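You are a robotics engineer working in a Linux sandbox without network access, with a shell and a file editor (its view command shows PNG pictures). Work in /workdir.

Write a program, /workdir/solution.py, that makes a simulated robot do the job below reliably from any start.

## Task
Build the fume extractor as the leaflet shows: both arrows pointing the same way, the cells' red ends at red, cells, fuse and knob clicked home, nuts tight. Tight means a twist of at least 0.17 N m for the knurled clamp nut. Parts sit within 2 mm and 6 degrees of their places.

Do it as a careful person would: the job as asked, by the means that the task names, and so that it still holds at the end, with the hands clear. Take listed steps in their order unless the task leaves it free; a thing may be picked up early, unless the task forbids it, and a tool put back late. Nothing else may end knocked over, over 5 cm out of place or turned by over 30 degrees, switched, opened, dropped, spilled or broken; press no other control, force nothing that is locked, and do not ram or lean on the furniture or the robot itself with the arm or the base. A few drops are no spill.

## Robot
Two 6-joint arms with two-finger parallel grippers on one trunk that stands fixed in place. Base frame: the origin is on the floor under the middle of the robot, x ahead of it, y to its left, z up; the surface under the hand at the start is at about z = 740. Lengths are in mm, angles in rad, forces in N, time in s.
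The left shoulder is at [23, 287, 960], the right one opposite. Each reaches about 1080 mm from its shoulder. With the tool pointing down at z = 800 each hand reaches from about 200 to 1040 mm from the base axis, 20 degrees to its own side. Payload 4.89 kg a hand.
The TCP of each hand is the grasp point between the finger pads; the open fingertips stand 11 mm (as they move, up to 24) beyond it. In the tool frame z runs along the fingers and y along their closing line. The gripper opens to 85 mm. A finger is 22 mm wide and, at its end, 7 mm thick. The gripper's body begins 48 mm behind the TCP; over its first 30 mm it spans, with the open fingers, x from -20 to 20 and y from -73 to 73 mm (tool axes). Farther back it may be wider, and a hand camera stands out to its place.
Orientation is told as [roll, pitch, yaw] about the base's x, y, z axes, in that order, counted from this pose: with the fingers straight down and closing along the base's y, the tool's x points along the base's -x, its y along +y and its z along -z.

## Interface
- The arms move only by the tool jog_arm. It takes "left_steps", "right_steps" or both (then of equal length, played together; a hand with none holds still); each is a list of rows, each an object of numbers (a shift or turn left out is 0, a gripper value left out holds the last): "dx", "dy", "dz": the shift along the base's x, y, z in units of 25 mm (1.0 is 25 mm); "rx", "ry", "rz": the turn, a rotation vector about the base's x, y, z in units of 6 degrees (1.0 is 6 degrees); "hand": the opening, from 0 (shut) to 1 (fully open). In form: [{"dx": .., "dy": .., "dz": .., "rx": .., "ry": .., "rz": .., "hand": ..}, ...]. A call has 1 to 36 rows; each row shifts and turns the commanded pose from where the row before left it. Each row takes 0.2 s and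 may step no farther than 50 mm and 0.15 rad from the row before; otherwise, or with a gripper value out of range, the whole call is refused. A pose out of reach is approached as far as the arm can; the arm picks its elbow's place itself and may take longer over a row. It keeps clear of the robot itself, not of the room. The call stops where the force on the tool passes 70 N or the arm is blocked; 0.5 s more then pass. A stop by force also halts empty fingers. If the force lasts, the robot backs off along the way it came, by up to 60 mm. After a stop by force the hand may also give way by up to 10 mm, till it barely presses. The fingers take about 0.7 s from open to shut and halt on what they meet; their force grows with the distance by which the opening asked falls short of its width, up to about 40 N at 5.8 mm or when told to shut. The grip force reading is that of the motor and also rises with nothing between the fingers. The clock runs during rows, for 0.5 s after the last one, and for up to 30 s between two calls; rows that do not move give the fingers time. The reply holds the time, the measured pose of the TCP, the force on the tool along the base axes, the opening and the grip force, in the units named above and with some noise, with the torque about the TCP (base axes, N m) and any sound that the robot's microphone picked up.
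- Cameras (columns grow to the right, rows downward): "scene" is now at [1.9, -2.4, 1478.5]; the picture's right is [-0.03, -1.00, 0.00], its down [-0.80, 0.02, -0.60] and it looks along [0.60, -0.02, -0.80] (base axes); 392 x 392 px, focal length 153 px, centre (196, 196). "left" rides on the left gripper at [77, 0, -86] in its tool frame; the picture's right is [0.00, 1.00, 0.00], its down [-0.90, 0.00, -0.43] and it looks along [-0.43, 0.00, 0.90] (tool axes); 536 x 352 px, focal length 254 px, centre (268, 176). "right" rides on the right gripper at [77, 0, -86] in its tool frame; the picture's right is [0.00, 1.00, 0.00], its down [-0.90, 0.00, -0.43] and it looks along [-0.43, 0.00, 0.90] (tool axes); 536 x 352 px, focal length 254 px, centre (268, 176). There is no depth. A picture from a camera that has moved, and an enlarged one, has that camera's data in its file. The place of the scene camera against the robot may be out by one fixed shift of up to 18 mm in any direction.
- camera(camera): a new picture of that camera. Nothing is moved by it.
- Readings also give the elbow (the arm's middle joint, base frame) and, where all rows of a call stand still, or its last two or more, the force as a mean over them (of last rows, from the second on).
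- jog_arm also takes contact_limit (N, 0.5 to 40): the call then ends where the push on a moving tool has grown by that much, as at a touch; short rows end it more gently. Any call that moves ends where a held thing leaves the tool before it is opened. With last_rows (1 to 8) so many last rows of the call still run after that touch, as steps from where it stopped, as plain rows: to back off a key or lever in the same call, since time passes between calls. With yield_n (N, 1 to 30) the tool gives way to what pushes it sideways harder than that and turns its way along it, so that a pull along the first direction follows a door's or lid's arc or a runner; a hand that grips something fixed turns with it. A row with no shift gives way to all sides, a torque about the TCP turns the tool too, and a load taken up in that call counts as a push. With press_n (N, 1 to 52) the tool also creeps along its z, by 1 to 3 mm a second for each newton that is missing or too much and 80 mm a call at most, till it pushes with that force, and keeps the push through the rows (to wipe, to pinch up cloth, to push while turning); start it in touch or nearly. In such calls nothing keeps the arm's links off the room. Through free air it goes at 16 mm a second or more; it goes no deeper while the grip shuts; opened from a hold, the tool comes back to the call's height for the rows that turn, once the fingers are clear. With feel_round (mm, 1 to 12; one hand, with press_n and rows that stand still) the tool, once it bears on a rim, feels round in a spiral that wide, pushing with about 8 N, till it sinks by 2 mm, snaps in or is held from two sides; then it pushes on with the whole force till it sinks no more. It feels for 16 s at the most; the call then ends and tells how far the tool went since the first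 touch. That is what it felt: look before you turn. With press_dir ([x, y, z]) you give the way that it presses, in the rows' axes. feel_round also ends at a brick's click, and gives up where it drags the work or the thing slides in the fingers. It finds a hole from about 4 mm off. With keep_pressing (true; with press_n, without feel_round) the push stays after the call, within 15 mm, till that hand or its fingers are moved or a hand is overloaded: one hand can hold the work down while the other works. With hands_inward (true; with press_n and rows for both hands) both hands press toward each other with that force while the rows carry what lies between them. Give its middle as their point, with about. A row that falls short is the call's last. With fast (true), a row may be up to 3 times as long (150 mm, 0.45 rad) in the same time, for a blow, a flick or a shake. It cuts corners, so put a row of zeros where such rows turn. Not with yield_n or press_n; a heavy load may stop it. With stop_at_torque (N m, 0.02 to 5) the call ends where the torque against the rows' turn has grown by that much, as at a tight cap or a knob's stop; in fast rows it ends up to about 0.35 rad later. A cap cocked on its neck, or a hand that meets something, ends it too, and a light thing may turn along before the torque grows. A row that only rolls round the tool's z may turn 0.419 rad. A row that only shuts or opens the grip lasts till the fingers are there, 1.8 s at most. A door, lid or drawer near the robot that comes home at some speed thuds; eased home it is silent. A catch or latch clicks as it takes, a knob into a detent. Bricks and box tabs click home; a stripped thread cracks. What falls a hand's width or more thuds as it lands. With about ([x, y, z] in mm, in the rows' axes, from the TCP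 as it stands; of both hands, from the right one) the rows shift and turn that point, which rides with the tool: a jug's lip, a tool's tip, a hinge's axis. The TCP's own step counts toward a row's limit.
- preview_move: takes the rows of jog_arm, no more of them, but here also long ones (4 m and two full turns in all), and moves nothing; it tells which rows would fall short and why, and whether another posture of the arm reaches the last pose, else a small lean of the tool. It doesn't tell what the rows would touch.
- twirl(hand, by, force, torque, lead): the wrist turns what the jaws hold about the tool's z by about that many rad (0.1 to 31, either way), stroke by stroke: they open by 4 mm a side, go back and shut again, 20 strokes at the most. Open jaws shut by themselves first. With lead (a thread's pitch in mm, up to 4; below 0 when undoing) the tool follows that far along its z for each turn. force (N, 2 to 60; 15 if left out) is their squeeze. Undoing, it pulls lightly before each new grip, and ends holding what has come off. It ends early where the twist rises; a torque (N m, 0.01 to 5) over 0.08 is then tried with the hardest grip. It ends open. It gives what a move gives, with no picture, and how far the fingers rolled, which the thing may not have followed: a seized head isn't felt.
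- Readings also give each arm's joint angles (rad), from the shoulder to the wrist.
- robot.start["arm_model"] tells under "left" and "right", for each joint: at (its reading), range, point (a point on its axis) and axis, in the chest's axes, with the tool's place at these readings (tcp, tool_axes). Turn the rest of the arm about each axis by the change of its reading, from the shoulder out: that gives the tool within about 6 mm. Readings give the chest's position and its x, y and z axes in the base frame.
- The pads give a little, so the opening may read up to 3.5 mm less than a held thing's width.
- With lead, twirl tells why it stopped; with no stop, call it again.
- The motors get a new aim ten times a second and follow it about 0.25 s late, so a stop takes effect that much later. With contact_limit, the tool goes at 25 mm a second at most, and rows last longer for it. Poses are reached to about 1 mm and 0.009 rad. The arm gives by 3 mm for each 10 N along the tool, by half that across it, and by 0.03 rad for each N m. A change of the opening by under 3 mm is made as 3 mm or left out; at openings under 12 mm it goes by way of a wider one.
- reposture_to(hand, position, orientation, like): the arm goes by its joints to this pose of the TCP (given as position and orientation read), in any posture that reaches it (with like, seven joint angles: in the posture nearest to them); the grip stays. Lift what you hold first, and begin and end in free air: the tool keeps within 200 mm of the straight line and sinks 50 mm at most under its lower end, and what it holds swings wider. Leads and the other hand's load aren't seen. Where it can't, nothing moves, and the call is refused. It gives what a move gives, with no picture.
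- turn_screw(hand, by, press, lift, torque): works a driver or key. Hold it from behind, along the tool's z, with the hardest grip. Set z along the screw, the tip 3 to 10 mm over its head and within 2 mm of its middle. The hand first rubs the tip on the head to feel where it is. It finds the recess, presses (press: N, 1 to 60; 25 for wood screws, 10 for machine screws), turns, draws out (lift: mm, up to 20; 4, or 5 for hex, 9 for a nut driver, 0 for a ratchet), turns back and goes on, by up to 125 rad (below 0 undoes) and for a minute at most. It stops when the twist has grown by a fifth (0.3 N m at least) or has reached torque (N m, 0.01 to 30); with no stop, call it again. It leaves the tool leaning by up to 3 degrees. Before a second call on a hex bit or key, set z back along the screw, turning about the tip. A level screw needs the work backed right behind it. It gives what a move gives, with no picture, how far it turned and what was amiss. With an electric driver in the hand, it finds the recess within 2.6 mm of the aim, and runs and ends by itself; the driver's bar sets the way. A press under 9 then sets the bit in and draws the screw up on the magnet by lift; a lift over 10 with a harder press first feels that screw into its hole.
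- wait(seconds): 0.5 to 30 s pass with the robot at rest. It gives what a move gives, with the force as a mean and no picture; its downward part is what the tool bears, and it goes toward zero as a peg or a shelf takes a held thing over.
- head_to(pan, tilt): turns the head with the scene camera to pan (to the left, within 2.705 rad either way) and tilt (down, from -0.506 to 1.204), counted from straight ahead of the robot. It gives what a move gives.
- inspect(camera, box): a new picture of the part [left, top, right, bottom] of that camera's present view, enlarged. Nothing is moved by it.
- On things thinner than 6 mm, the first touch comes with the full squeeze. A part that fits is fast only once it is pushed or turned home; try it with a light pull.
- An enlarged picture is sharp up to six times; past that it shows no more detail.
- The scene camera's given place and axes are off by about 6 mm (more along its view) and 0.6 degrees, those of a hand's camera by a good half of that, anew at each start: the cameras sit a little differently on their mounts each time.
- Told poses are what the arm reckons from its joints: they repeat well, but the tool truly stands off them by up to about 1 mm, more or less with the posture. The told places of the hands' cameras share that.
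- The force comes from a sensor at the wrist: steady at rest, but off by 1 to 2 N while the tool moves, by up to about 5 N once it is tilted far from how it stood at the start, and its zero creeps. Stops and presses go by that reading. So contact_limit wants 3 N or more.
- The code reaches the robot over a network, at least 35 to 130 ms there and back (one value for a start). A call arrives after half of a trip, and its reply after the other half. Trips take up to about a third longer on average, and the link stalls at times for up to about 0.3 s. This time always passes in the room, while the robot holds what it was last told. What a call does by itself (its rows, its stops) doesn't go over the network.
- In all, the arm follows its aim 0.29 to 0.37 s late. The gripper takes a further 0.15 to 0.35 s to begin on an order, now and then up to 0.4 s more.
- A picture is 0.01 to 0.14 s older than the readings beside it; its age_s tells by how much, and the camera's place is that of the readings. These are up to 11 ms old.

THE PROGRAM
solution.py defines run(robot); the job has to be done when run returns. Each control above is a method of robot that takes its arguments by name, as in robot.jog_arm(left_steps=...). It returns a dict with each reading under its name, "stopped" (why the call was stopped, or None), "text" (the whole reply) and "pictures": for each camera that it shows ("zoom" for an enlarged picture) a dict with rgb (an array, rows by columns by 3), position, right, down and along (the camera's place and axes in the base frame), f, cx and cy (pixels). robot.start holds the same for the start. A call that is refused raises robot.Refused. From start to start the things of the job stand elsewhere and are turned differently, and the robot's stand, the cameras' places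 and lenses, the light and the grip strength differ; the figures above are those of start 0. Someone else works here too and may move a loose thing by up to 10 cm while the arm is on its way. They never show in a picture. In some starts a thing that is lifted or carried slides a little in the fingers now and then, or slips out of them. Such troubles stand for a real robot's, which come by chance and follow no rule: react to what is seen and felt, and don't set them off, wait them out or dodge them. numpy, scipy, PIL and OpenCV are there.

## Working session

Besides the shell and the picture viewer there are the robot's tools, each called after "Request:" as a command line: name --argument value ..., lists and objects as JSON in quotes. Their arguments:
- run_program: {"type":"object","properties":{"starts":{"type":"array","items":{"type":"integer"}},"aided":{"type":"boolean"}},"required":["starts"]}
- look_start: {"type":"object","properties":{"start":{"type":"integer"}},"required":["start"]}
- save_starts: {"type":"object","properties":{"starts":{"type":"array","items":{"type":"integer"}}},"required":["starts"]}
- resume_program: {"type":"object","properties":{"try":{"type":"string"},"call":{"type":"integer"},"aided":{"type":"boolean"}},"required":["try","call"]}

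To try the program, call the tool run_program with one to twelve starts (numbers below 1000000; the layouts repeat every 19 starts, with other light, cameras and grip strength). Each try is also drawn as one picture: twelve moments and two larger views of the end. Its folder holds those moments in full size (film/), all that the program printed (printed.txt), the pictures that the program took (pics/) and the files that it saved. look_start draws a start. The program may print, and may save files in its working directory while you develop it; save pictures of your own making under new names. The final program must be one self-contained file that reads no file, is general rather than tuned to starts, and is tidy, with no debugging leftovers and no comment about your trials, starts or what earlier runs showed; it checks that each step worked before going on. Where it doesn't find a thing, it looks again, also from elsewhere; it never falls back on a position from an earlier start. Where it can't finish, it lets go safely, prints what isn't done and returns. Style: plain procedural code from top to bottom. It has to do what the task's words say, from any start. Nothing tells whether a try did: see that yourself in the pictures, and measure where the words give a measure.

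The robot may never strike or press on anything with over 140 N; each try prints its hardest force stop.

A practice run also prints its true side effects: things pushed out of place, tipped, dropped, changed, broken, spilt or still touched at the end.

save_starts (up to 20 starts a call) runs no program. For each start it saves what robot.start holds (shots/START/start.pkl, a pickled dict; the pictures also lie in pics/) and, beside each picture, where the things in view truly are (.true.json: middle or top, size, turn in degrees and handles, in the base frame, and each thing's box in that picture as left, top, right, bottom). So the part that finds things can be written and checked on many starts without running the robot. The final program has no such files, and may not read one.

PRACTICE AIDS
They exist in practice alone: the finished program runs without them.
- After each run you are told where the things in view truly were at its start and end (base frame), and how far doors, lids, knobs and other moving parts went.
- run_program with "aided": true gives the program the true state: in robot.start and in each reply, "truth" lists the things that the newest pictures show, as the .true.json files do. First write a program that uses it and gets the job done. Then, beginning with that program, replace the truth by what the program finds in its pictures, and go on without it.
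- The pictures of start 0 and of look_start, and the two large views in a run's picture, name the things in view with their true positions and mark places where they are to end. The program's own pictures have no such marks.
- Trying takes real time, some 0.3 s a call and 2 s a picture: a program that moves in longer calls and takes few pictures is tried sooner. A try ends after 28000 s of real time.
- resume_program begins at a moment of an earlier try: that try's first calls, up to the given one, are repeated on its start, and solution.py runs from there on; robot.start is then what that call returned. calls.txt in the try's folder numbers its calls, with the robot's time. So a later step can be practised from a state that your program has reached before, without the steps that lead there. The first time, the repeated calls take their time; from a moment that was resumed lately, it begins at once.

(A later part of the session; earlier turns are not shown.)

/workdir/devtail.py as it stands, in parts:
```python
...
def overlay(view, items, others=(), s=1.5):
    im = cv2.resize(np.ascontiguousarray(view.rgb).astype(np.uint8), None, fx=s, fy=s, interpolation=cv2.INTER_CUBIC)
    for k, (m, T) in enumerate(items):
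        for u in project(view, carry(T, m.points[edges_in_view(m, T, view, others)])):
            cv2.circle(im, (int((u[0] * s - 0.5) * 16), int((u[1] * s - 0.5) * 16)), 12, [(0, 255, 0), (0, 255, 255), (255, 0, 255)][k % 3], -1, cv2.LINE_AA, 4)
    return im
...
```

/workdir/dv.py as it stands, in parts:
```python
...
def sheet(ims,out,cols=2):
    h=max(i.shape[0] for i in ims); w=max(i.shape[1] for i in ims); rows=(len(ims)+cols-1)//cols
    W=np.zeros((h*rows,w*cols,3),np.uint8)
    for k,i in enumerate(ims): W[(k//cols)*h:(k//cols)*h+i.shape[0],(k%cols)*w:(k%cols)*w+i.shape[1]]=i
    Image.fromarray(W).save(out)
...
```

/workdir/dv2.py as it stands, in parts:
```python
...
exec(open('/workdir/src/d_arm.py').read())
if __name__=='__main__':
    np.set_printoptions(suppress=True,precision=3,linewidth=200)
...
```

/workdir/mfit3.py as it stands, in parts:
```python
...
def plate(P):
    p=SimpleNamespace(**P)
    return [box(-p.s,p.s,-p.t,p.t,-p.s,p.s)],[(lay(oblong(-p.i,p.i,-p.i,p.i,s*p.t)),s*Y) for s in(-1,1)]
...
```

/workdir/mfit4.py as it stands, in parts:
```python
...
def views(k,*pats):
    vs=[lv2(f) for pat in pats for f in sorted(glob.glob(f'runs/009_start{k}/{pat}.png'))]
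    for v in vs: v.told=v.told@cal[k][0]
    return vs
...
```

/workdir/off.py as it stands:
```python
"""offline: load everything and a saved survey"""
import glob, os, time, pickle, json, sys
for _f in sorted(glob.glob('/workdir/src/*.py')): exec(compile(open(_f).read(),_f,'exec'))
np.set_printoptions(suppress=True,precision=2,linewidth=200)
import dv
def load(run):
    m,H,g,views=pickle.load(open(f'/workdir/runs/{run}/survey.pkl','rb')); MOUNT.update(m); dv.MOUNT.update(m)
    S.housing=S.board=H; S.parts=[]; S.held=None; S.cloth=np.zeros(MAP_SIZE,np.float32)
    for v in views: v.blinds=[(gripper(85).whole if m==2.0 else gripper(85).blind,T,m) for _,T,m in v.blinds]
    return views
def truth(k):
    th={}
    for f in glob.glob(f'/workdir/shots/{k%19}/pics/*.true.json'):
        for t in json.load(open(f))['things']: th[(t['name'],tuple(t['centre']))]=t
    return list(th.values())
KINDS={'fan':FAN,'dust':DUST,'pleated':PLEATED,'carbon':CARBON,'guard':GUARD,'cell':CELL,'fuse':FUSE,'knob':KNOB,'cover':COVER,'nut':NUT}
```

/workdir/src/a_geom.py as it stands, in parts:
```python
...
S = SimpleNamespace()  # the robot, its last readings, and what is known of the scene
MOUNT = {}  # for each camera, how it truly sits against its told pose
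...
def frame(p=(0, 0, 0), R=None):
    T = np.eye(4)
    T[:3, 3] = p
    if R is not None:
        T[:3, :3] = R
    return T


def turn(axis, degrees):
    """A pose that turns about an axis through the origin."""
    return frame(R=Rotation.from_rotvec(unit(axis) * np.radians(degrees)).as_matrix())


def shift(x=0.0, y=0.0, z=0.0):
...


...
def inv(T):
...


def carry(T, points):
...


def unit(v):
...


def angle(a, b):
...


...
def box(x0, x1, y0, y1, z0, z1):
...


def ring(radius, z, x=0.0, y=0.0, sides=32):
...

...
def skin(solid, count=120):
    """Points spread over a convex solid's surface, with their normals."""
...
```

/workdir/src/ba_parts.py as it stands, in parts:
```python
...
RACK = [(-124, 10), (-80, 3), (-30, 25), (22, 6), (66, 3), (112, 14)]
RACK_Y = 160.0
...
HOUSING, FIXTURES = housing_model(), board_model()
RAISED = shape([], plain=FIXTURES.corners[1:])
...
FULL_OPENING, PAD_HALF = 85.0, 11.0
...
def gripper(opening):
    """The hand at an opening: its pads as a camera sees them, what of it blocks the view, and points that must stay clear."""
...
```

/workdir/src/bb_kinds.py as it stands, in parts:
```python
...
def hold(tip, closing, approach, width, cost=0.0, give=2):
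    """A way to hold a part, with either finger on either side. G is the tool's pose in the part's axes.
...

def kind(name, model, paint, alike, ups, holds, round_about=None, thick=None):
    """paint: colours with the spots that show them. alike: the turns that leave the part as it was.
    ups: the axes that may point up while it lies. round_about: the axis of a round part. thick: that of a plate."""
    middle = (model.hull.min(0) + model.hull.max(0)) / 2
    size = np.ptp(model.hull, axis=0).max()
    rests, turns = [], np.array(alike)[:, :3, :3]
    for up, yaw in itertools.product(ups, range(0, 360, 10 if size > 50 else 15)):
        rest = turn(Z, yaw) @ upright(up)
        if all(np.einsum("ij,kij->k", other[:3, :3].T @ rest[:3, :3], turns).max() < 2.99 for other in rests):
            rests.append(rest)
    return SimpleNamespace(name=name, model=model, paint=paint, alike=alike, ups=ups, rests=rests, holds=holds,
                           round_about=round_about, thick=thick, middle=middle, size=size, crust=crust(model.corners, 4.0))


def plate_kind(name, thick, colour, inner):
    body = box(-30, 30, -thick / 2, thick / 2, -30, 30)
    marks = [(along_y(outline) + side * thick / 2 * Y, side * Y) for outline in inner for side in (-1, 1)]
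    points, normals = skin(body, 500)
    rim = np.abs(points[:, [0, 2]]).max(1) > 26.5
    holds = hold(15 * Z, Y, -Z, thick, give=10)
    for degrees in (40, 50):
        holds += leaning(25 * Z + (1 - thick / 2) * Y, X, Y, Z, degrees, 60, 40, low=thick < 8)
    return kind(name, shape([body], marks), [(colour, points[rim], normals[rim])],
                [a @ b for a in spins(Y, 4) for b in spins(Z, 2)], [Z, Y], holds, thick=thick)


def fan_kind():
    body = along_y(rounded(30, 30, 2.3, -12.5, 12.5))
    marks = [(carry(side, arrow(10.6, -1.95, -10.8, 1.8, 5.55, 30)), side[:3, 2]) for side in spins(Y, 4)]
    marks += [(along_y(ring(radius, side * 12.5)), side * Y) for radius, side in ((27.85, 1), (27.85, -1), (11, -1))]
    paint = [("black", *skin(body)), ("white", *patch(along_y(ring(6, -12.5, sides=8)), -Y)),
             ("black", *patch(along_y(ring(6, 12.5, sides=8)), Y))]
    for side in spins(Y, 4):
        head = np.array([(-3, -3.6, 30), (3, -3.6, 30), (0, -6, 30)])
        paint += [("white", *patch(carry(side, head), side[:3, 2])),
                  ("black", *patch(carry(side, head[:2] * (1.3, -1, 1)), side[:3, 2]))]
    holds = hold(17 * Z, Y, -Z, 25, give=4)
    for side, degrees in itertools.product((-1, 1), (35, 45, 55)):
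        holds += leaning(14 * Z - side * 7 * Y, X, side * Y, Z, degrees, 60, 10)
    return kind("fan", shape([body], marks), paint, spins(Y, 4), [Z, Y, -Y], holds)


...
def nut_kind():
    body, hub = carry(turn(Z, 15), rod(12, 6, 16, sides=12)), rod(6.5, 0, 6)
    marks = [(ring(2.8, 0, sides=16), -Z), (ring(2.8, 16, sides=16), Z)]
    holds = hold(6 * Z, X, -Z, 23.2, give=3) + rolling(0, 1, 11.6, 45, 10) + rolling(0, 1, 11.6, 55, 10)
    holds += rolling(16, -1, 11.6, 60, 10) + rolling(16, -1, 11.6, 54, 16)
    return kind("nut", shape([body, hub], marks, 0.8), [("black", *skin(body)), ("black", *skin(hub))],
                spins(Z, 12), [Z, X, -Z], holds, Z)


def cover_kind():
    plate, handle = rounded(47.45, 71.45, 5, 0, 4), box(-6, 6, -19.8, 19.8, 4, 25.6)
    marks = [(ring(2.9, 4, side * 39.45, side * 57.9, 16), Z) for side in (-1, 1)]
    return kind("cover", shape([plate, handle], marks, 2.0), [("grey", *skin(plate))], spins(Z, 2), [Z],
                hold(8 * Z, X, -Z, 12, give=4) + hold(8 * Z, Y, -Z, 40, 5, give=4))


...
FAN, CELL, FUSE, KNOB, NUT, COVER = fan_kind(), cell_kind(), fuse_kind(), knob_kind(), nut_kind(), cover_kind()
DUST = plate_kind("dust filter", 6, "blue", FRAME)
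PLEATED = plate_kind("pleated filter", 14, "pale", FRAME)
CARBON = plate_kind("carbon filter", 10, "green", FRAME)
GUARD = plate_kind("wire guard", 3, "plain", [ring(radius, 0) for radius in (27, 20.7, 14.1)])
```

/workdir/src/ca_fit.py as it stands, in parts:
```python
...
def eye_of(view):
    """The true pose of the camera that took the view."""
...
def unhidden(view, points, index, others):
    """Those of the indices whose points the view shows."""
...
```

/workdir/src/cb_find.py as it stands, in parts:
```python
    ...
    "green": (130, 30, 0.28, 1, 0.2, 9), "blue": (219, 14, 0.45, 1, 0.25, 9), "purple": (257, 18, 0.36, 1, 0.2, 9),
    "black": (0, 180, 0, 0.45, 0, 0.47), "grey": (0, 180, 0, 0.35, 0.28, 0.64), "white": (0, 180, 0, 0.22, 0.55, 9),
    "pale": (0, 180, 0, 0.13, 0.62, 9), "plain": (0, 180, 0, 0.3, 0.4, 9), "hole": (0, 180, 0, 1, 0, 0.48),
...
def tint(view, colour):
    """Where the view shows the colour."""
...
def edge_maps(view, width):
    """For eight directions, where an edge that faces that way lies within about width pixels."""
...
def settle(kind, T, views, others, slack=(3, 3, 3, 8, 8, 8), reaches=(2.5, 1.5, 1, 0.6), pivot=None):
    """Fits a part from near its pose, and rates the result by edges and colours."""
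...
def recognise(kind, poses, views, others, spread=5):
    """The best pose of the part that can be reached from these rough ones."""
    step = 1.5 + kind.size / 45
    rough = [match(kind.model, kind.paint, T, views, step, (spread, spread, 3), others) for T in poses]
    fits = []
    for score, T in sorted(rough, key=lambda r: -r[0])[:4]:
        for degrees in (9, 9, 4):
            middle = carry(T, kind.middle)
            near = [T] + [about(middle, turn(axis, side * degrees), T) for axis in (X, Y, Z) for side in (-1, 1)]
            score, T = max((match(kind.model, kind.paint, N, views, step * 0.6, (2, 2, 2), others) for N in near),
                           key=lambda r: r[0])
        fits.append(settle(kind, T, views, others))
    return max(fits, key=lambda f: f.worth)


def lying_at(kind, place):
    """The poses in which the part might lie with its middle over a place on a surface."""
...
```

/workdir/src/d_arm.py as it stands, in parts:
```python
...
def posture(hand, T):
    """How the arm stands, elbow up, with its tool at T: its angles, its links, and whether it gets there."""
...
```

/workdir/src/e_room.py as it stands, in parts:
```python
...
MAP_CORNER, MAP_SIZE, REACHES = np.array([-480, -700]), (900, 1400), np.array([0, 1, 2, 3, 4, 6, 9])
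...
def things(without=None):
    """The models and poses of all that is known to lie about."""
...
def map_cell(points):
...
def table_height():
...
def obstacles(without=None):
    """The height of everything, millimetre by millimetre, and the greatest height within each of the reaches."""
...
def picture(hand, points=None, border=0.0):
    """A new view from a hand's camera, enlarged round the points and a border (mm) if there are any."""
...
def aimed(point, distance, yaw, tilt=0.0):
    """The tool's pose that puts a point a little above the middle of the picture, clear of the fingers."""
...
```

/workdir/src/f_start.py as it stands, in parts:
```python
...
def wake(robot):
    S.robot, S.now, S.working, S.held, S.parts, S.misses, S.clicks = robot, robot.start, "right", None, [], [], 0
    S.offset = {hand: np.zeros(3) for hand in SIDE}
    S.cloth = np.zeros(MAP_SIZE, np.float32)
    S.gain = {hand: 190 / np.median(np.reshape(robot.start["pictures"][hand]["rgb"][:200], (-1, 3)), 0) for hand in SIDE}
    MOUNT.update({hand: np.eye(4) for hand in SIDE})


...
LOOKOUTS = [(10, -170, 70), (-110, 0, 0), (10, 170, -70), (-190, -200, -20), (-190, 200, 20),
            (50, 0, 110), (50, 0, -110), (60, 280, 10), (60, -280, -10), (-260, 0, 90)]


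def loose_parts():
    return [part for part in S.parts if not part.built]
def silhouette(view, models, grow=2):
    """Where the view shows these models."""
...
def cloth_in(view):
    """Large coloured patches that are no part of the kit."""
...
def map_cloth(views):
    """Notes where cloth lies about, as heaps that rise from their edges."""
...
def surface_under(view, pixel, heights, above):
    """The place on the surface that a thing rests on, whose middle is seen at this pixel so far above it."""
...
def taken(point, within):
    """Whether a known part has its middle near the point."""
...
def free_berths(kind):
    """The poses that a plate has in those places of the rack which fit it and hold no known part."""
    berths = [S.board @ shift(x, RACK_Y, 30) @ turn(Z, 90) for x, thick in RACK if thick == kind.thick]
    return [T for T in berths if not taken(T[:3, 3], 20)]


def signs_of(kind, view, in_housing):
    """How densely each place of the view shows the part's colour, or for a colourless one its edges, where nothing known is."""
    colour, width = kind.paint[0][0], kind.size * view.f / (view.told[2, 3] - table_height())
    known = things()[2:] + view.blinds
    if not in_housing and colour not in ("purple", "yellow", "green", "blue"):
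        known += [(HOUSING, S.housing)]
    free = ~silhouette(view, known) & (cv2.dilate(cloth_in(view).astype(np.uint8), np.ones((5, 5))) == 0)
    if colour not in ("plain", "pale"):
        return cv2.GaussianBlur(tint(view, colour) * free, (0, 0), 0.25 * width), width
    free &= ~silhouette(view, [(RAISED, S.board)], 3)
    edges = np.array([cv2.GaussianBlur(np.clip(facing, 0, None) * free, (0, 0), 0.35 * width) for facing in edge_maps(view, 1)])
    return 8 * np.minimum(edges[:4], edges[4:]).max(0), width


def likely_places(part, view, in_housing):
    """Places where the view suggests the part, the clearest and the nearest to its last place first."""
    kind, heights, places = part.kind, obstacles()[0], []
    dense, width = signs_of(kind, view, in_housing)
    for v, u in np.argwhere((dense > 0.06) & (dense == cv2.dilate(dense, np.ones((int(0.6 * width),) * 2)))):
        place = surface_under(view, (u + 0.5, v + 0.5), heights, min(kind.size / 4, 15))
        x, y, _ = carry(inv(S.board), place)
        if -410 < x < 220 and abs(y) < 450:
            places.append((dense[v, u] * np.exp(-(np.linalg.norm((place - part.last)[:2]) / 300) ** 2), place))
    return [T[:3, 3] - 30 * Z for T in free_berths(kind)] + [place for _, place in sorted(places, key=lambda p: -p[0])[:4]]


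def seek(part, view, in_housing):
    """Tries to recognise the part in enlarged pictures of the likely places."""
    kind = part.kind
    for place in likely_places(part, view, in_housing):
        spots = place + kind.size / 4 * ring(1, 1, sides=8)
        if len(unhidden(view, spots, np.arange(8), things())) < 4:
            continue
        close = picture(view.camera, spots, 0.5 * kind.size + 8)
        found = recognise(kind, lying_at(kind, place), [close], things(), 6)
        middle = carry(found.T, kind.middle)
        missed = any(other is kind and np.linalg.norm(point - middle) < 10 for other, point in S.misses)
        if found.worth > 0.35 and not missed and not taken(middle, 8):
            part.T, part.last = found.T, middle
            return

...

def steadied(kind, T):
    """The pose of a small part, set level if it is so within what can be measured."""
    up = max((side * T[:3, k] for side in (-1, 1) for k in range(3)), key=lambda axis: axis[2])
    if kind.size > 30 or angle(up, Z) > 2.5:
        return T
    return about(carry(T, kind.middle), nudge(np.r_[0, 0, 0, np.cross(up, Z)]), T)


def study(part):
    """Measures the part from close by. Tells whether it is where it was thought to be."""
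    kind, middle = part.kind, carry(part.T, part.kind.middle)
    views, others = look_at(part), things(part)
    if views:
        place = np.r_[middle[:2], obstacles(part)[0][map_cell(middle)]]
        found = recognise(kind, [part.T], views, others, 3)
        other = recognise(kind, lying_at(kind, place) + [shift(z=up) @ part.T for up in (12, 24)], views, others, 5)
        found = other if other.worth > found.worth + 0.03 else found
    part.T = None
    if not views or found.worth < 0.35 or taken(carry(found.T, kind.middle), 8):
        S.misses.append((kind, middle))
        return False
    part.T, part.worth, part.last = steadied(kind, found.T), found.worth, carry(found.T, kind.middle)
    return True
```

```bash
cd /workdir; python3 - <<'E'
p='src/cb_find.py'; s=open(p).read()
s=s.replace('''    """The best pose of the part that can be reached from these rough ones."""''','''    """The best poses of the part that can be reached from these rough ones."""''')
s=s.replace('''    return max(fits, key=lambda f: f.worth)

''','''    return fits


def best_of(finds):
    return max(finds, key=lambda found: found.worth)

''')
open(p,'w').write(s)

p='src/f_start.py'; s=open(p).read()
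a=s.index('def signs_of'); b=s.index('def steadied')
s=s[:a]+'''def signs_of(kind, view, in_housing):
    """How much each place of the view stands out by the part's colour, or for a colourless one by edges, where nothing known is."""
    colour, width = kind.paint[0][0], kind.size * view.f / (view.told[2, 3] - table_height())
    known = things()[2:] + view.blinds
    if not in_housing and colour not in ("purple", "yellow", "green", "blue"):
        known += [(HOUSING, S.housing)]
    free = ~silhouette(view, known) & (cv2.dilate(cloth_in(view).astype(np.uint8), np.ones((5, 5))) == 0)
    if colour not in ("plain", "pale"):
        inner, outer = (cv2.GaussianBlur(tint(view, colour) * free, (0, 0), share * width) for share in (0.25, 0.6))
        return inner - outer, width
    free &= ~silhouette(view, [(RAISED, S.board)], 3)
    edges = np.array([cv2.GaussianBlur(np.clip(facing, 0, None) * free, (0, 0), 0.35 * width) for facing in edge_maps(view, 1)])
    return 4 * np.minimum(edges[:4], edges[4:]).max(0), width


def likely_poses(kind, view, in_housing, room):
    """Sets of rough poses to try: where such a part was last or is kept, then the places where the view suggests one."""
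    signs, width = signs_of(kind, view, in_housing)
    lasts, places = [part.last for part in loose_parts() if part.kind is kind and part.last is not None], []
    for v, u in np.argwhere((signs > 0.03) & (signs == cv2.dilate(signs, np.ones((int(0.6 * width),) * 2)))):
        place = surface_under(view, (u + 0.5, v + 0.5), room[0], min(kind.size / 4, 15))
        x, y, _ = carry(inv(S.board), place)
        away = min((np.linalg.norm(place[:2] - T[:2, 3]) for T in lasts), default=0)
        if -410 < x < 220 and abs(y) < 450:
            places.append((signs[v, u] * np.exp(-(away / 300) ** 2), place))
    places.sort(key=lambda place: -place[0])
    return [[T] for T in lasts + free_berths(kind)] + [lying_at(kind, place) for _, place in places[:5]]


def resting(kind, T, view, room):
    """One view tells little of distance: slides the pose along the line of sight till the part rests on something, and rates it there."""
    points, floor = carry(T, kind.crust), cv2.erode(room[0], np.ones((5, 5)))
    ray = unit(carry(T, kind.middle) - eye_of(view)[:3, 3])
    for slide in sorted(range(-90, 91), key=abs):
        x, y = map_cell(points + slide * ray)
        heights = points[:, 2] + slide * ray[2]
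        if np.mean(heights < floor[x, y] - 0.5) < 0.04 and (heights - room[2, x, y]).min() < 0.5:
            break
    level = frame(kind.middle, T[:3, :3].T)
    found = settle(kind, frame(slide * ray) @ T, [view], things(), (2, 2, 0.1, 3, 3, 3), (1.5, 1, 0.6), level)
    found.worth *= min(1.0, in_sight(view, carry(found.T, kind.crust)) / 0.9) ** 3
    return found


def seek(kind, view, in_housing):
    """Tries to recognise the doubtful parts of a kind in enlarged pictures of the likely places."""
    parts = [part for part in loose_parts() if part.kind is kind and part.worth < SURE]
    finds = [SimpleNamespace(T=part.T, worth=part.worth) for part in parts if part.T is not None]
    for part in parts:
        part.T, part.worth = None, 0.0
    room = obstacles()
    for poses in likely_poses(kind, view, in_housing, room):
        middle = carry(poses[0], kind.middle)
        spots = middle + kind.size / 4 * ring(1, 0, sides=8)
        sure = [np.linalg.norm(carry(found.T, kind.middle) - middle) for found in finds if found.worth >= SURE]
        if len(sure) < len(parts) and min(sure, default=99) > 14 and in_sight(view, spots) == 1 and not taken(middle, 8):
            close = picture(view.camera, spots, 0.5 * kind.size + 8)
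            fits = recognise(kind, poses, [close], things(), 6)
            finds.append(best_of([resting(kind, found.T, close, room) for found in fits]))
    for found in sorted(finds, key=lambda found: -found.worth):
        middle = carry(found.T, kind.middle)
        missed = any(other is kind and np.linalg.norm(point - middle) < 10 for other, point in S.misses)
        if parts and not missed and not taken(middle, 12):
            if found.worth > FAIR:
                part = parts.pop(0)
                part.T, part.worth = found.T, found.worth
            elif found.worth > POOR:
                S.guesses.append((found.worth, kind, found.T))


def survey(wanted):
    """Looks for all loose parts anew; for those of the wanted kind, from as many places as it takes."""
    views, S.guesses = [], []
    for part in loose_parts():
        part.last, part.T, part.worth = part.last if part.T is None else part.T, None, 0.0
    for count, (x, y, yaw) in enumerate(LOOKOUTS):
        doubtful = [part.kind for part in loose_parts() if part.worth < (SURE if count < 3 else FAIR)]
        kinds = [kind for kind in SEARCH_ORDER if (count < 5 or kind is wanted) and any(kind is other for other in doubtful)]
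        point = carry(S.board, (x, y, 0))
        hand, goal = hand_for(point), aimed(point, 380, yaw, -10)
        if (kinds or count < 3) and posture(hand, goal).good and travel(hand, goal, FULL_OPENING, rest=2):
            views.append(picture(hand))
            for kind in kinds:
                seek(kind, views[-1], count >= 3)
        if count == 2:
            map_cloth(views)
    missing = [part for part in loose_parts() if part.T is None and part.kind is wanted]
    guesses = sorted((guess for guess in S.guesses if guess[1] is wanted), key=lambda guess: -guess[0])
    if missing and guesses:
        missing[0].T = guesses[0][2]
    elif missing:
        S.misses.clear()


'''+s[b:]
s=s.replace('''(60, -280, -10), (-260, 0, 90)]
''','''(60, -280, -10), (-260, 0, 90)]
SEARCH_ORDER = [CELL, CARBON, DUST, COVER, FAN, KNOB, FUSE, NUT, PLEATED, GUARD]
SURE, FAIR, POOR = 0.7, 0.5, 0.3  # how well a find agrees with the pictures
''')
s=s.replace('''    """The poses that a plate has in those places of the rack which fit it and hold no known part."""
    berths = [S.board @ shift(x, RACK_Y, 30) @ turn(Z, 90) for x, thick in RACK if thick == kind.thick]
    return [T for T in berths if not taken(T[:3, 3], 20)]
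''','''    """The poses that a part has in those of the board's places for it which hold no known part."""
    return [S.board @ T for T in kind.berths if not taken(carry(S.board @ T, kind.middle), 20)]


def in_sight(view, points):
    """The share of the points that lie in the picture and behind no gripper."""
    return len(unhidden(view, points, np.arange(len(points)), ())) / len(points)
''')
s=s.replace("found = recognise(kind, [part.T], views, others, 3)","found = best_of(recognise(kind, [part.T], views, others, 3))")
s=s.replace("other = recognise(kind, lying_at(kind, place) + [shift(z=up) @ part.T for up in (12, 24)], views, others, 5)","other = best_of(recognise(kind, lying_at(kind, place) + [shift(z=up) @ part.T for up in (12, 24)], views, others, 5))")
open(p,'w').write(s)

p='src/bb_kinds.py'; s=open(p).read()
s=s.replace("holds, round_about=None, thick=None):","holds, round_about=None, thick=None, berths=()):")
s=s.replace("""thick: that of a plate.\"\"\"""","""thick: that of a plate.
    berths: its poses in the places that the board has for it.\"\"\"""")
s=s.replace("round_about=round_about, thick=thick, middle=middle, size=size, crust","round_about=round_about, thick=thick, berths=berths, middle=middle, size=size,\n                           crust")
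s=s.replace('''def plate_kind(''','''def in_rack(thick):
    return [shift(x, RACK_Y, 30) @ turn(Z, 90) for x, gap in RACK if gap == thick]


def plate_kind(''')
s=s.replace("[Z, Y], holds, thick=thick)","[Z, Y], holds, thick=thick, berths=in_rack(thick))")
s=s.replace("[Z, Y, -Y], holds)","[Z, Y, -Y], holds, berths=in_rack(25))")
s=s.replace("+ hold(8 * Z, Y, -Z, 40, 5, give=4))","+ hold(8 * Z, Y, -Z, 40, 5, give=4),\n                berths=[shift(66, -160, 8) @ turn(Z, 90)])")
open(p,'w').write(s)
E
cat > bench.py <<'E'
"""offline survey on saved mosaics: python3 bench.py start..."""
exec(open('/workdir/off.py').read())
from PIL import Image
NAMES={'wire guard':GUARD,'dust filter':DUST,'pleated filter':PLEATED,'carbon filter':CARBON,'fan insert':FAN,'duct cover':COVER,'lithium cell':CELL,'knurled clamp nut':NUT,'flat fuse':FUSE,'speed control knob':KNOB}
B=SimpleNamespace(v=None,pics=0,verbose='-v' in sys.argv,ims=[])
def setup(k):
    d=pickle.load(open(f'/workdir/runs/013_start{k}/mosaic.pkl','rb')); B.d=d; B.pics=0
    S.robot=SimpleNamespace(start=d['start']); S.now=d['start']; S.working='right'; S.held=None; S.misses=[]; S.offset=d['offset']; S.gain=d['gain']
    MOUNT.update(d['MOUNT']); dv.MOUNT.update(d['MOUNT']); S.housing=S.board=d['housing']; S.cloth=np.zeros(MAP_SIZE,np.float32)
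    S.parts=[SimpleNamespace(kind=kind,T=None,last=None,worth=0.0,built=False,failed=[]) for kind in SEARCH_ORDER+[CELL,NUT,GUARD]]
def travel(hand,goal,*a,**k):
    for v in B.d['views']:
        x,y,yaw=v['look']
        if np.abs(aimed(carry(S.board,(x,y,0)),380,yaw,-10)-goal).max()<1e-6:
            B.v=v; S.now=v['now']; S.working=v['hand']; B.big=cv2.imdecode(v['big'],1)
            if B.verbose: print('lookout',v['look'])
            return True
    return False
def hand_for(point):
    x,y,_=carry(inv(S.board),point)
    return next((v['hand'] for v in B.d['views'] if abs(v['look'][0]-x)+abs(v['look'][1]-y)<1),'left')
def call(name,camera=None,box=None):
    w=B.v['wide']; B.pics+=1
    if name=='camera': return {'pictures':{camera:w}}
    s=536/(box[2]-box[0]); M=np.array([[s/4,0,-box[0]*s+0.5*s/4-0.5],[0,s/4,-box[1]*s+0.5*s/4-0.5]])
    rgb=cv2.warpAffine(B.big,M,(536,352),flags=cv2.INTER_CUBIC)
    return {'pictures':{'zoom':{**w,'rgb':rgb,'f':w['f']*s,'cx':(w['cx']-box[0])*s,'cy':(w['cy']-box[1])*s}}}
def error(kind,T):
    m=carry(T,kind.middle); return min((m-np.array(t['centre']) for t in B.d['truth'] if NAMES.get(t['name']) is kind),key=np.linalg.norm)
_best=best_of
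def best_of(f):
    r=_best(f)
    if hasattr(r,'kind'):
        e=np.linalg.norm(error(r.kind,r.T)); B.all.append((r.kind.name,e<8,r.worth))
        if B.verbose: print(f'  {r.kind.name:15s} w {r.worth:.2f} sup {r.support:.2f} col {r.colour:.2f} n {r.count} err {e:5.1f} at',carry(inv(S.board)@r.T,r.kind.middle),r.T[2,:3])
        if (e<8)!=(r.worth>FAIR) and r.worth>0.25:
            im=dv.overlay(r.view,[(r.kind.model,r.T)],1,things()); cv2.putText(im,f'{B.k} {r.kind.name} w{r.worth:.2f} e{e:.0f}',(5,18),0,0.6,(255,255,0),2); B.ims.append(im)
    return r
_rest=resting
def resting(kind,T,view,room):
    r=_rest(kind,T,view,room); r.kind=kind; r.view=view; return r
if __name__=='__main__':
  for k in [a for a in sys.argv[1:] if a!='-v']:
    setup(k); B.all=[]; B.k=k; t=time.time(); survey(FAN)
    print(k,f'{time.time()-t:.0f}s pics {B.pics}',' '.join(f"{p.kind.name.split()[0]}:"+('MISSING' if p.T is None else f'{p.worth:.2f}/{np.linalg.norm(error(p.kind,p.T)):.1f}') for p in S.parts),
          '| false',[(n,round(w,2)) for n,ok,w in B.all if not ok and w>0.3],'| weak',[(n,round(w,2)) for n,ok,w in B.all if ok and w<0.5],flush=True)
  if B.ims: dv.sheet(B.ims[:12],f'/tmp/bench{sys.argv[1]}.png',3)
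E
export OMP_NUM_THREADS=1; (python3 bench.py 19 20 22 23 24 > /tmp/b1.txt 2>&1 & python3 bench.py 25 30 32 33 37 > /tmp/b2.txt 2>&1; wait); cat /tmp/b1.txt /tmp/b2.txt
```

```text
19 61s pics 57 cell:0.70/2.2 carbon:0.83/2.4 dust:0.86/2.3 cover:0.58/2.1 fan:0.81/2.3 knob:0.75/2.0 fuse:0.94/7.0 nut:0.74/1.2 pleated:0.71/250.5 wire:0.84/389.3 cell:0.64/0.9 nut:0.83/1.6 wire:0.77/381.3 | false [('nut', np.float64(0.33)), ('nut', np.float64(0.33)), ('pleated filter', np.float64(0.41)), ('pleated filter', np.float64(0.58)), ('pleated filter', np.float64(0.44)), ('pleated filter', np.float64(0.5)), ('wire guard', np.float64(0.47)), ('wire guard', np.float64(0.51)), ('wire guard', np.float64(0.84)), ('wire guard', np.float64(0.77)), ('pleated filter', np.float64(0.33)), ('pleated filter', np.float64(0.71))] | weak [('fuse', np.float64(0.49)), ('nut', np.float64(0.45))]
20 61s pics 60 cell:0.72/1.2 carbon:0.79/1.1 dust:0.80/2.2 cover:0.67/1.3 fan:0.89/1.3 knob:0.71/1.5 fuse:0.86/2.2 nut:0.91/2.4 pleated:0.79/2.0 wire:0.82/381.9 cell:0.71/2.1 nut:0.90/1.8 wire:0.83/1.3 | false [('nut', np.float64(0.41)), ('pleated filter', np.float64(0.4)), ('wire guard', np.float64(0.82)), ('pleated filter', np.float64(0.6))] | weak [('fan', np.float64(0.48)), ('fan', np.float64(0.48)), ('nut', np.float64(0.45)), ('nut', np.float64(0.49)), ('nut', np.float64(0.46)), ('fan', np.float64(0.09)), ('fan', np.float64(0.48)), ('fan', np.float64(0.48))]
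22 68s pics 62 cell:0.73/3.3 carbon:0.74/0.5 dust:0.84/0.7 cover:0.69/1.0 fan:0.70/3.4 knob:0.78/1.4 fuse:0.76/1.4 nut:0.82/0.8 pleated:0.74/1.5 wire:0.78/383.7 cell:0.66/3.3 nut:0.59/336.7 wire:0.79/1.0 | false [('nut', np.float64(0.4)), ('pleated filter', np.float64(0.33)), ('pleated filter', np.float64(0.36)), ('pleated filter', np.float64(0.65)), ('pleated filter', np.float64(0.65)), ('wire guard', np.float64(0.58)), ('wire guard', np.float64(0.78)), ('wire guard', np.float64(0.36)), ('nut', np.float64(0.47)), ('nut', np.float64(0.59)), ('pleated filter', np.float64(0.34)), ('pleated filter', np.float64(0.47)), ('pleated filter', np.float64(0.39)), ('pleated filter', np.float64(0.46)), ('nut', np.float64(0.31)), ('nut', np.float64(0.46)), ('nut', np.float64(0.56)), ('nut', np.float64(0.45))] | weak [('fan', np.float64(0.2)), ('nut', np.float64(0.43))]
23 28s pics 28 cell:0.76/0.8 carbon:0.80/1.2 dust:0.84/3.1 cover:0.71/1.2 fan:0.83/1.9 knob:0.73/0.6 fuse:0.76/3.3 nut:0.83/0.9 pleated:0.74/460.2 wire:0.85/359.6 cell:0.74/2.3 nut:0.92/0.2 wire:0.78/386.5 | false [('nut', np.float64(0.38)), ('pleated filter', np.float64(0.33)), ('pleated filter', np.float64(0.74)), ('wire guard', np.float64(0.36)), ('wire guard', np.float64(0.85)), ('wire guard', np.float64(0.34)), ('wire guard', np.float64(0.78))] | weak [('nut', np.float64(0.46))]
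24 48s pics 45 cell:0.71/2.7 carbon:0.73/1.3 dust:0.73/8.7 cover:0.68/0.6 fan:0.74/1.6 knob:0.61/1.9 fuse:0.76/1.0 nut:0.93/1.7 pleated:0.76/1.0 wire:0.81/1.4 cell:0.73/2.3 nut:0.92/0.7 wire:0.76/59.6 | false [('nut', np.float64(0.37)), ('pleated filter', np.float64(0.61)), ('pleated filter', np.float64(0.31)), ('wire guard', np.float64(0.66)), ('wire guard', np.float64(0.63)), ('wire guard', np.float64(0.59)), ('pleated filter', np.float64(0.39)), ('pleated filter', np.float64(0.37)), ('wire guard', np.float64(0.62)), ('wire guard', np.float64(0.76)), ('dust filter', np.float64(0.73))] | weak [('nut', np.float64(0.44))]
25 43s pics 40 cell:0.77/3.1 carbon:0.85/1.7 dust:0.90/1.6 cover:0.72/0.8 fan:0.92/1.3 knob:0.71/1.5 fuse:0.89/2.2 nut:0.85/1.9 pleated:0.79/460.8 wire:0.77/327.3 cell:0.69/2.4 nut:0.82/1.5 wire:0.72/383.1 | false [('nut', np.float64(0.38)), ('nut', np.float64(0.38)), ('pleated filter', np.float64(0.66)), ('pleated filter', np.float64(0.79)), ('wire guard', np.float64(0.72)), ('wire guard', np.float64(0.59)), ('wire guard', np.float64(0.77))] | weak [('nut', np.float64(0.33)), ('nut', np.float64(0.45)), ('fan', np.float64(0.48)), ('fan', np.float64(0.45))]
30 57s pics 53 cell:0.74/2.9 carbon:0.81/1.8 dust:0.88/2.0 cover:0.69/2.4 fan:0.71/2.1 knob:0.73/1.3 fuse:0.76/1.3 nut:0.87/1.5 pleated:0.81/1.6 wire:0.82/385.1 cell:0.69/0.9 nut:0.85/1.8 wire:0.76/326.4 | false [('fan', np.float64(0.31)), ('fan', np.float64(0.34)), ('nut', np.float64(0.31)), ('nut', np.float64(0.3)), ('nut', np.float64(0.32)), ('pleated filter', np.float64(0.37)), ('pleated filter', np.float64(0.4)), ('wire guard', np.float64(0.82)), ('wire guard', np.float64(0.6)), ('wire guard', np.float64(0.76)), ('pleated filter', np.float64(0.31))] | weak [('nut', np.float64(0.45)), ('nut', np.float64(0.46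))]
32 62s pics 61 cell:0.72/3.0 carbon:0.82/0.7 dust:0.71/4.6 cover:0.62/2.7 fan:0.76/0.2 knob:0.70/1.2 fuse:0.76/1.7 nut:0.94/1.3 pleated:0.80/0.5 wire:0.81/0.7 cell:0.70/1.0 nut:0.87/1.4 wire:0.76/0.5 | false [('fan', np.float64(0.33)), ('nut', np.float64(0.32)), ('pleated filter', np.float64(0.66)), ('pleated filter', np.float64(0.58)), ('wire guard', np.float64(0.31)), ('wire guard', np.float64(0.51)), ('wire guard', np.float64(0.56)), ('pleated filter', np.float64(0.3)), ('pleated filter', np.float64(0.53)), ('pleated filter', np.float64(0.39)), ('pleated filter', np.float64(0.36)), ('wire guard', np.float64(0.31)), ('wire guard', np.float64(0.65)), ('wire guard', np.float64(0.57)), ('wire guard', np.float64(0.36)), ('wire guard', np.float64(0.49))] | weak [('knob', np.float64(0.31)), ('fuse', np.float64(0.31)), ('nut', np.float64(0.45)), ('nut', np.float64(0.42))]
33 39s pics 40 cell:0.76/1.8 carbon:0.81/1.2 dust:0.82/3.1 cover:0.72/1.0 fan:0.85/0.6 knob:0.69/1.6 fuse:0.79/1.7 nut:0.89/1.6 pleated:0.72/2.9 wire:0.84/336.6 cell:0.67/0.7 nut:0.82/1.3 wire:0.79/0.9 | false [('nut', np.float64(0.35)), ('pleated filter', np.float64(0.45)), ('pleated filter', np.float64(0.32)), ('wire guard', np.float64(0.31)), ('wire guard', np.float64(0.63)), ('wire guard', np.float64(0.58)), ('wire guard', np.float64(0.68)), ('cell', np.float64(0.37)), ('pleated filter', np.float64(0.31)), ('wire guard', np.float64(0.84))] | weak [('nut', np.float64(0.47)), ('nut', np.float64(0.43))]
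37 42s pics 42 cell:0.78/3.0 carbon:0.82/1.2 dust:0.88/1.0 cover:0.59/2.7 fan:0.75/1.3 knob:0.68/1.2 fuse:0.92/6.4 nut:0.90/0.9 pleated:0.80/1.0 wire:0.86/383.9 cell:0.76/2.7 nut:0.88/0.3 wire:0.75/260.1 | false [('nut', np.float64(0.58)), ('pleated filter', np.float64(0.34)), ('pleated filter', np.float64(0.35)), ('wire guard', np.float64(0.48)), ('wire guard', np.float64(0.86)), ('wire guard', np.float64(0.75))] | weak [('knob', np.float64(0.47)), ('fuse', np.float64(0.25)), ('nut', np.float64(0.47)), ('nut', np.float64(0.48)), ('pleated filter', np.float64(0.24))]
```

View /tmp/bench19.png

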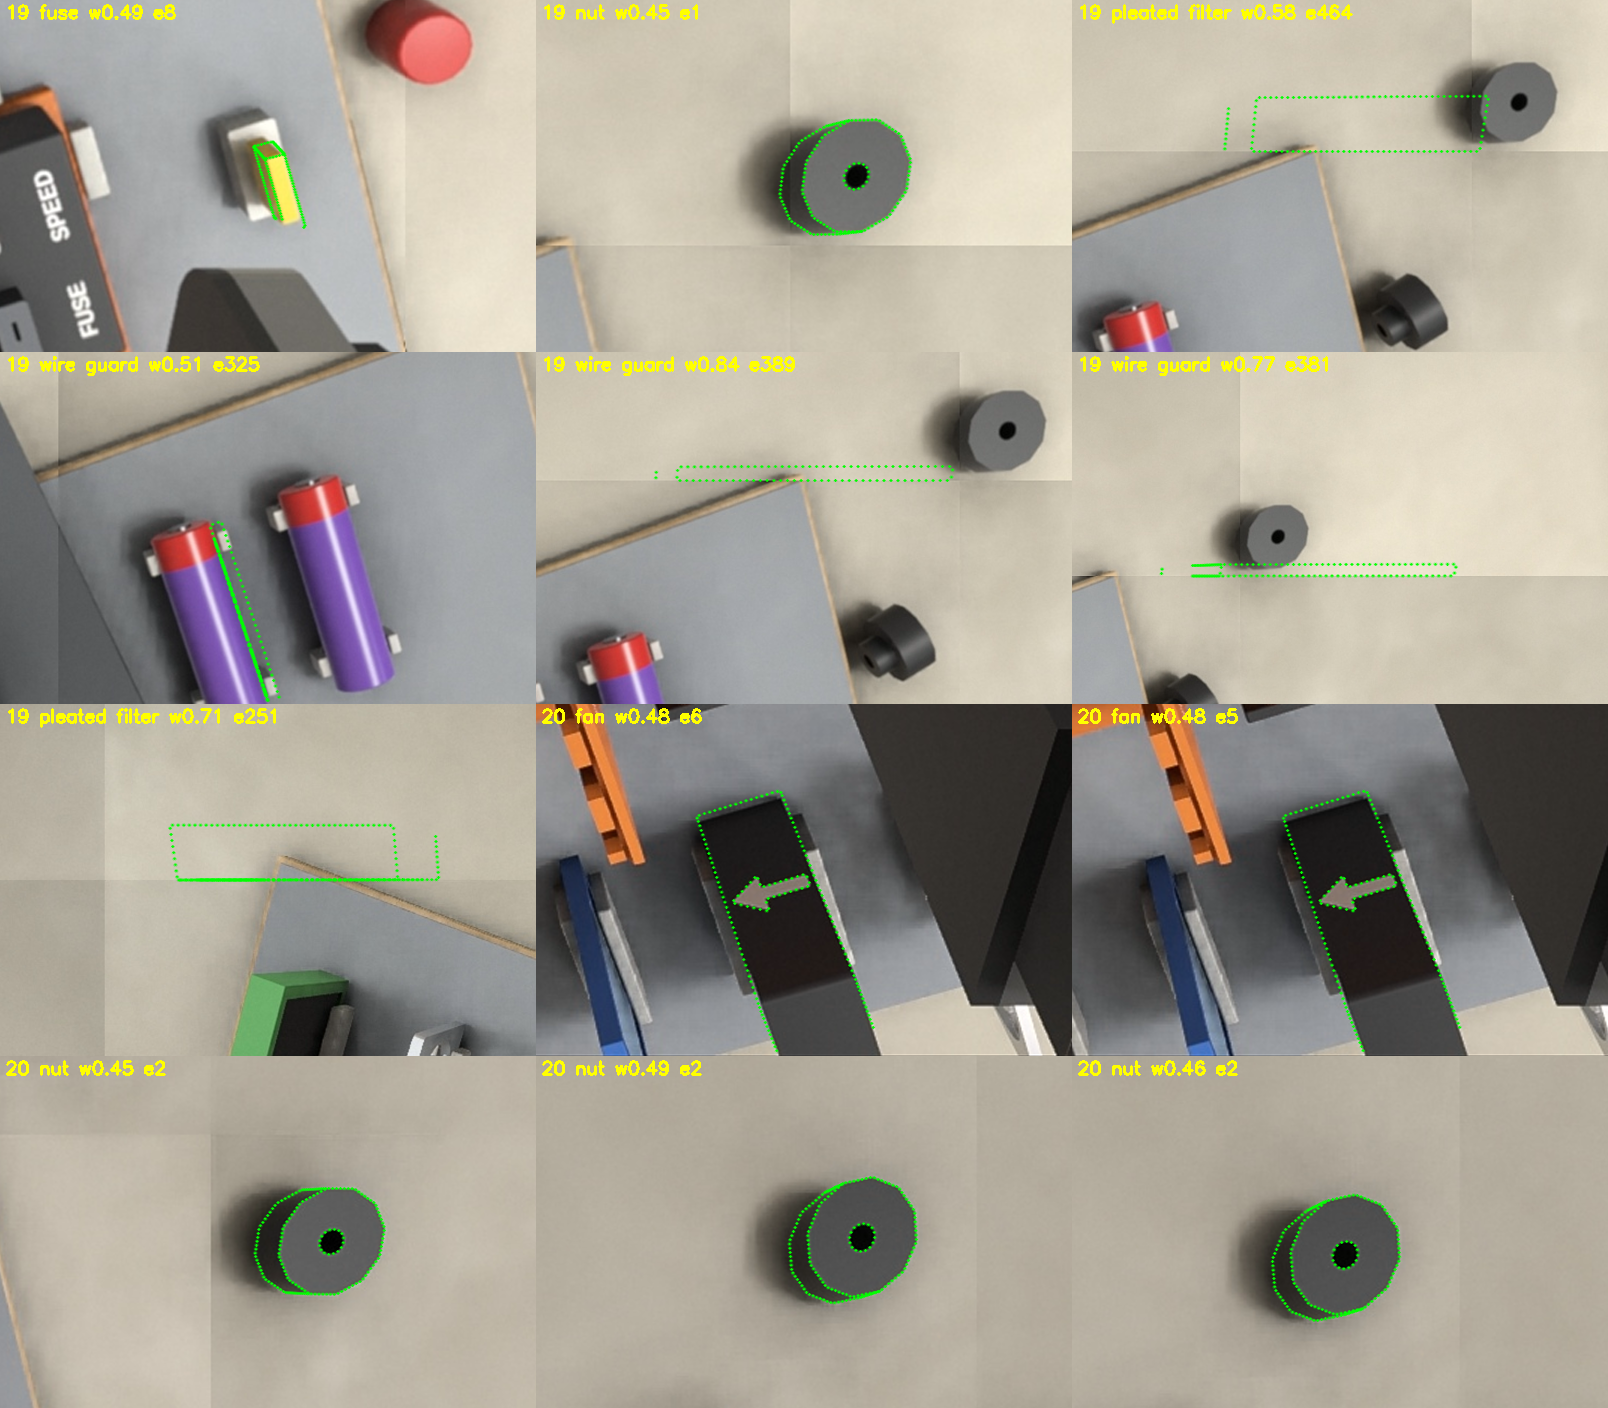

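```bash
cd /workdir; python3 - <<'E'
p='src/cb_find.py'; s=open(p).read()
s=s.replace('''"grey": (0, 180, 0, 0.35, 0.28, 0.64),''','''"dark": (0, 180, 0, 0.45, 0, 0.58), "grey": (0, 180, 0, 0.35, 0.28, 0.64),\n   ''')
open(p,'w').write(s)
p='src/bb_kinds.py'; s=open(p).read()
s=s.replace('''[("black", *skin(body)), ("black", *skin(hub))]''','''[("dark", *skin(body)), ("dark", *skin(hub))]''')
open(p,'w').write(s)
p='src/f_start.py'; s=open(p).read()
s=s.replace("spots = middle + kind.size / 4 * ring(1, 0, sides=8)","spots = middle + kind.size / 4 * box(-1, 1, -1, 1, -0.7, 0.7)")
s=s.replace("""            finds.append(best_of([resting(kind, found.T, close, room) for found in fits]))
""","""            fits = [resting(kind, found.T, close, room) for found in fits]
            for found in fits:
                if kind.thick and len(poses) > 1 and angle(found.T[:3, 1], middle - view.told[:3, 3]) // 20 == 4:
                    found.worth /= 2
            finds.append(best_of(fits))
""".replace("angle(found.T[:3, 1], middle - view.told[:3, 3]) // 20 == 4","abs(found.T[:3, 1] @ unit(middle - view.told[:3, 3])) < 0.3"))
s=s.replace("""    return [[T] for T in lasts + free_berths(kind)] + [lying_at(kind, place) for _, place in places[:5]]""",
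"""    count = 0 if kind.thick and not lasts and not in_housing else 5
    return [[T] for T in lasts + free_berths(kind)] + [lying_at(kind, place) for _, place in places[:count]]""")
open(p,'w').write(s)
p='bench.py'; s=open(p).read()
s=s.replace("B.big=cv2.imdecode(v['big'],1)","""B.big=cv2.imdecode(v['big'],1)
            for j in range(4):
                for i in range(4):
                    t=B.big[352*j:352*j+352,536*i:536*i+536]; t[:]=np.clip(t*(v['wide']['rgb'][88*j:88*j+88,134*i:134*i+134].mean((0,1))/t.mean((0,1))),0,255)""")
s=s.replace("round(w,2)","round(float(w),2)").replace("w>0.3]","w>0.4]")
open(p,'w').write(s)
E
export OMP_NUM_THREADS=1; (python3 bench.py 19 20 22 23 24 > /tmp/b1.txt 2>&1 & python3 bench.py 25 30 32 33 37 > /tmp/b2.txt 2>&1; wait); cat /tmp/b1.txt /tmp/b2.txt
```

```text
19 30s pics 31 cell:0.73/2.5 carbon:0.83/2.4 dust:0.86/2.3 cover:0.58/4.3 fan:0.76/2.4 knob:0.74/1.4 fuse:0.93/7.0 nut:0.89/1.1 pleated:0.55/3.1 wire:0.81/0.8 cell:0.67/1.1 nut:0.76/1.2 wire:0.98/8.3 | false [('wire guard', 0.98)] | weak [('fuse', 0.39)]
20 25s pics 28 cell:0.72/1.7 carbon:0.76/1.6 dust:0.80/1.5 cover:0.64/1.4 fan:0.73/2.2 knob:0.72/1.4 fuse:0.86/2.7 nut:0.88/2.5 pleated:0.75/2.1 wire:0.83/1.4 cell:0.76/1.2 nut:0.88/2.6 wire:0.75/2.4 | false [] | weak [('cover', 0.5), ('fan', 0.48)]
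22 29s pics 30 cell:0.72/1.2 carbon:0.74/0.5 dust:0.84/0.5 cover:0.67/1.0 fan:0.79/0.5 knob:0.78/1.3 fuse:0.76/0.9 nut:0.89/0.3 pleated:0.77/0.7 wire:0.76/1.0 cell:0.64/3.5 nut:0.86/1.3 wire:0.76/0.9 | false [] | weak []
23 24s pics 26 cell:0.76/1.3 carbon:0.78/1.6 dust:0.84/3.1 cover:0.67/1.3 fan:0.81/1.9 knob:0.75/0.7 fuse:0.76/1.5 nut:0.91/0.4 pleated:0.79/0.6 wire:0.81/1.4 cell:0.73/2.4 nut:0.90/1.1 wire:0.80/0.7 | false [] | weak [('knob', 0.49)]
24 22s pics 25 cell:0.73/3.0 carbon:0.79/1.0 dust:0.72/8.7 cover:0.64/0.9 fan:0.81/1.4 knob:0.59/1.8 fuse:0.76/1.3 nut:0.98/0.6 pleated:0.76/0.7 wire:0.81/1.4 cell:0.69/1.2 nut:0.93/1.5 wire:0.77/1.1 | false [('fan', 0.45), ('dust filter', 0.72)] | weak []
25 27s pics 29 cell:0.74/2.9 carbon:0.82/1.4 dust:0.86/1.7 cover:0.70/0.9 fan:0.92/1.2 knob:0.71/1.5 fuse:0.87/2.2 nut:0.88/1.6 pleated:0.62/1.4 wire:0.80/1.3 cell:0.70/2.4 nut:0.85/1.7 wire:0.75/1.5 | false [] | weak []
30 32s pics 34 cell:0.73/1.9 carbon:0.81/1.8 dust:0.87/2.0 cover:0.67/2.6 fan:0.82/2.0 knob:0.77/1.7 fuse:0.79/1.4 nut:0.89/1.3 pleated:0.79/1.7 wire:0.80/2.1 cell:0.68/1.0 nut:0.88/1.5 wire:0.70/2.2 | false [] | weak [('knob', 0.48)]
32 35s pics 36 cell:0.73/3.8 carbon:0.80/0.7 dust:0.69/4.1 cover:0.61/2.1 fan:0.79/0.1 knob:0.70/1.2 fuse:0.75/1.4 nut:0.89/1.2 pleated:0.76/0.3 wire:0.80/0.7 cell:0.70/1.5 nut:0.87/1.3 wire:0.74/0.2 | false [] | weak [('knob', 0.34), ('fuse', 0.33), ('nut', 0.47)]
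33 31s pics 33 cell:0.72/1.3 carbon:0.80/1.2 dust:0.75/5.8 cover:0.52/8.3 fan:0.85/0.6 knob:0.69/1.6 fuse:0.84/2.1 nut:0.88/1.2 pleated:0.70/2.9 wire:0.80/0.8 cell:0.66/0.7 nut:0.84/1.3 wire:0.80/1.5 | false [('cover', 0.52), ('fuse', 0.59)] | weak [('nut', 0.47)]
37 21s pics 26 cell:0.79/2.8 carbon:0.79/1.3 dust:0.86/0.7 cover:0.57/2.5 fan:0.83/1.1 knob:0.65/1.6 fuse:0.88/7.0 nut:0.91/0.4 pleated:0.79/0.7 wire:0.77/1.0 cell:0.72/3.5 nut:0.86/0.3 wire:0.75/0.6 | false [('nut', 0.45)] | weak []
```

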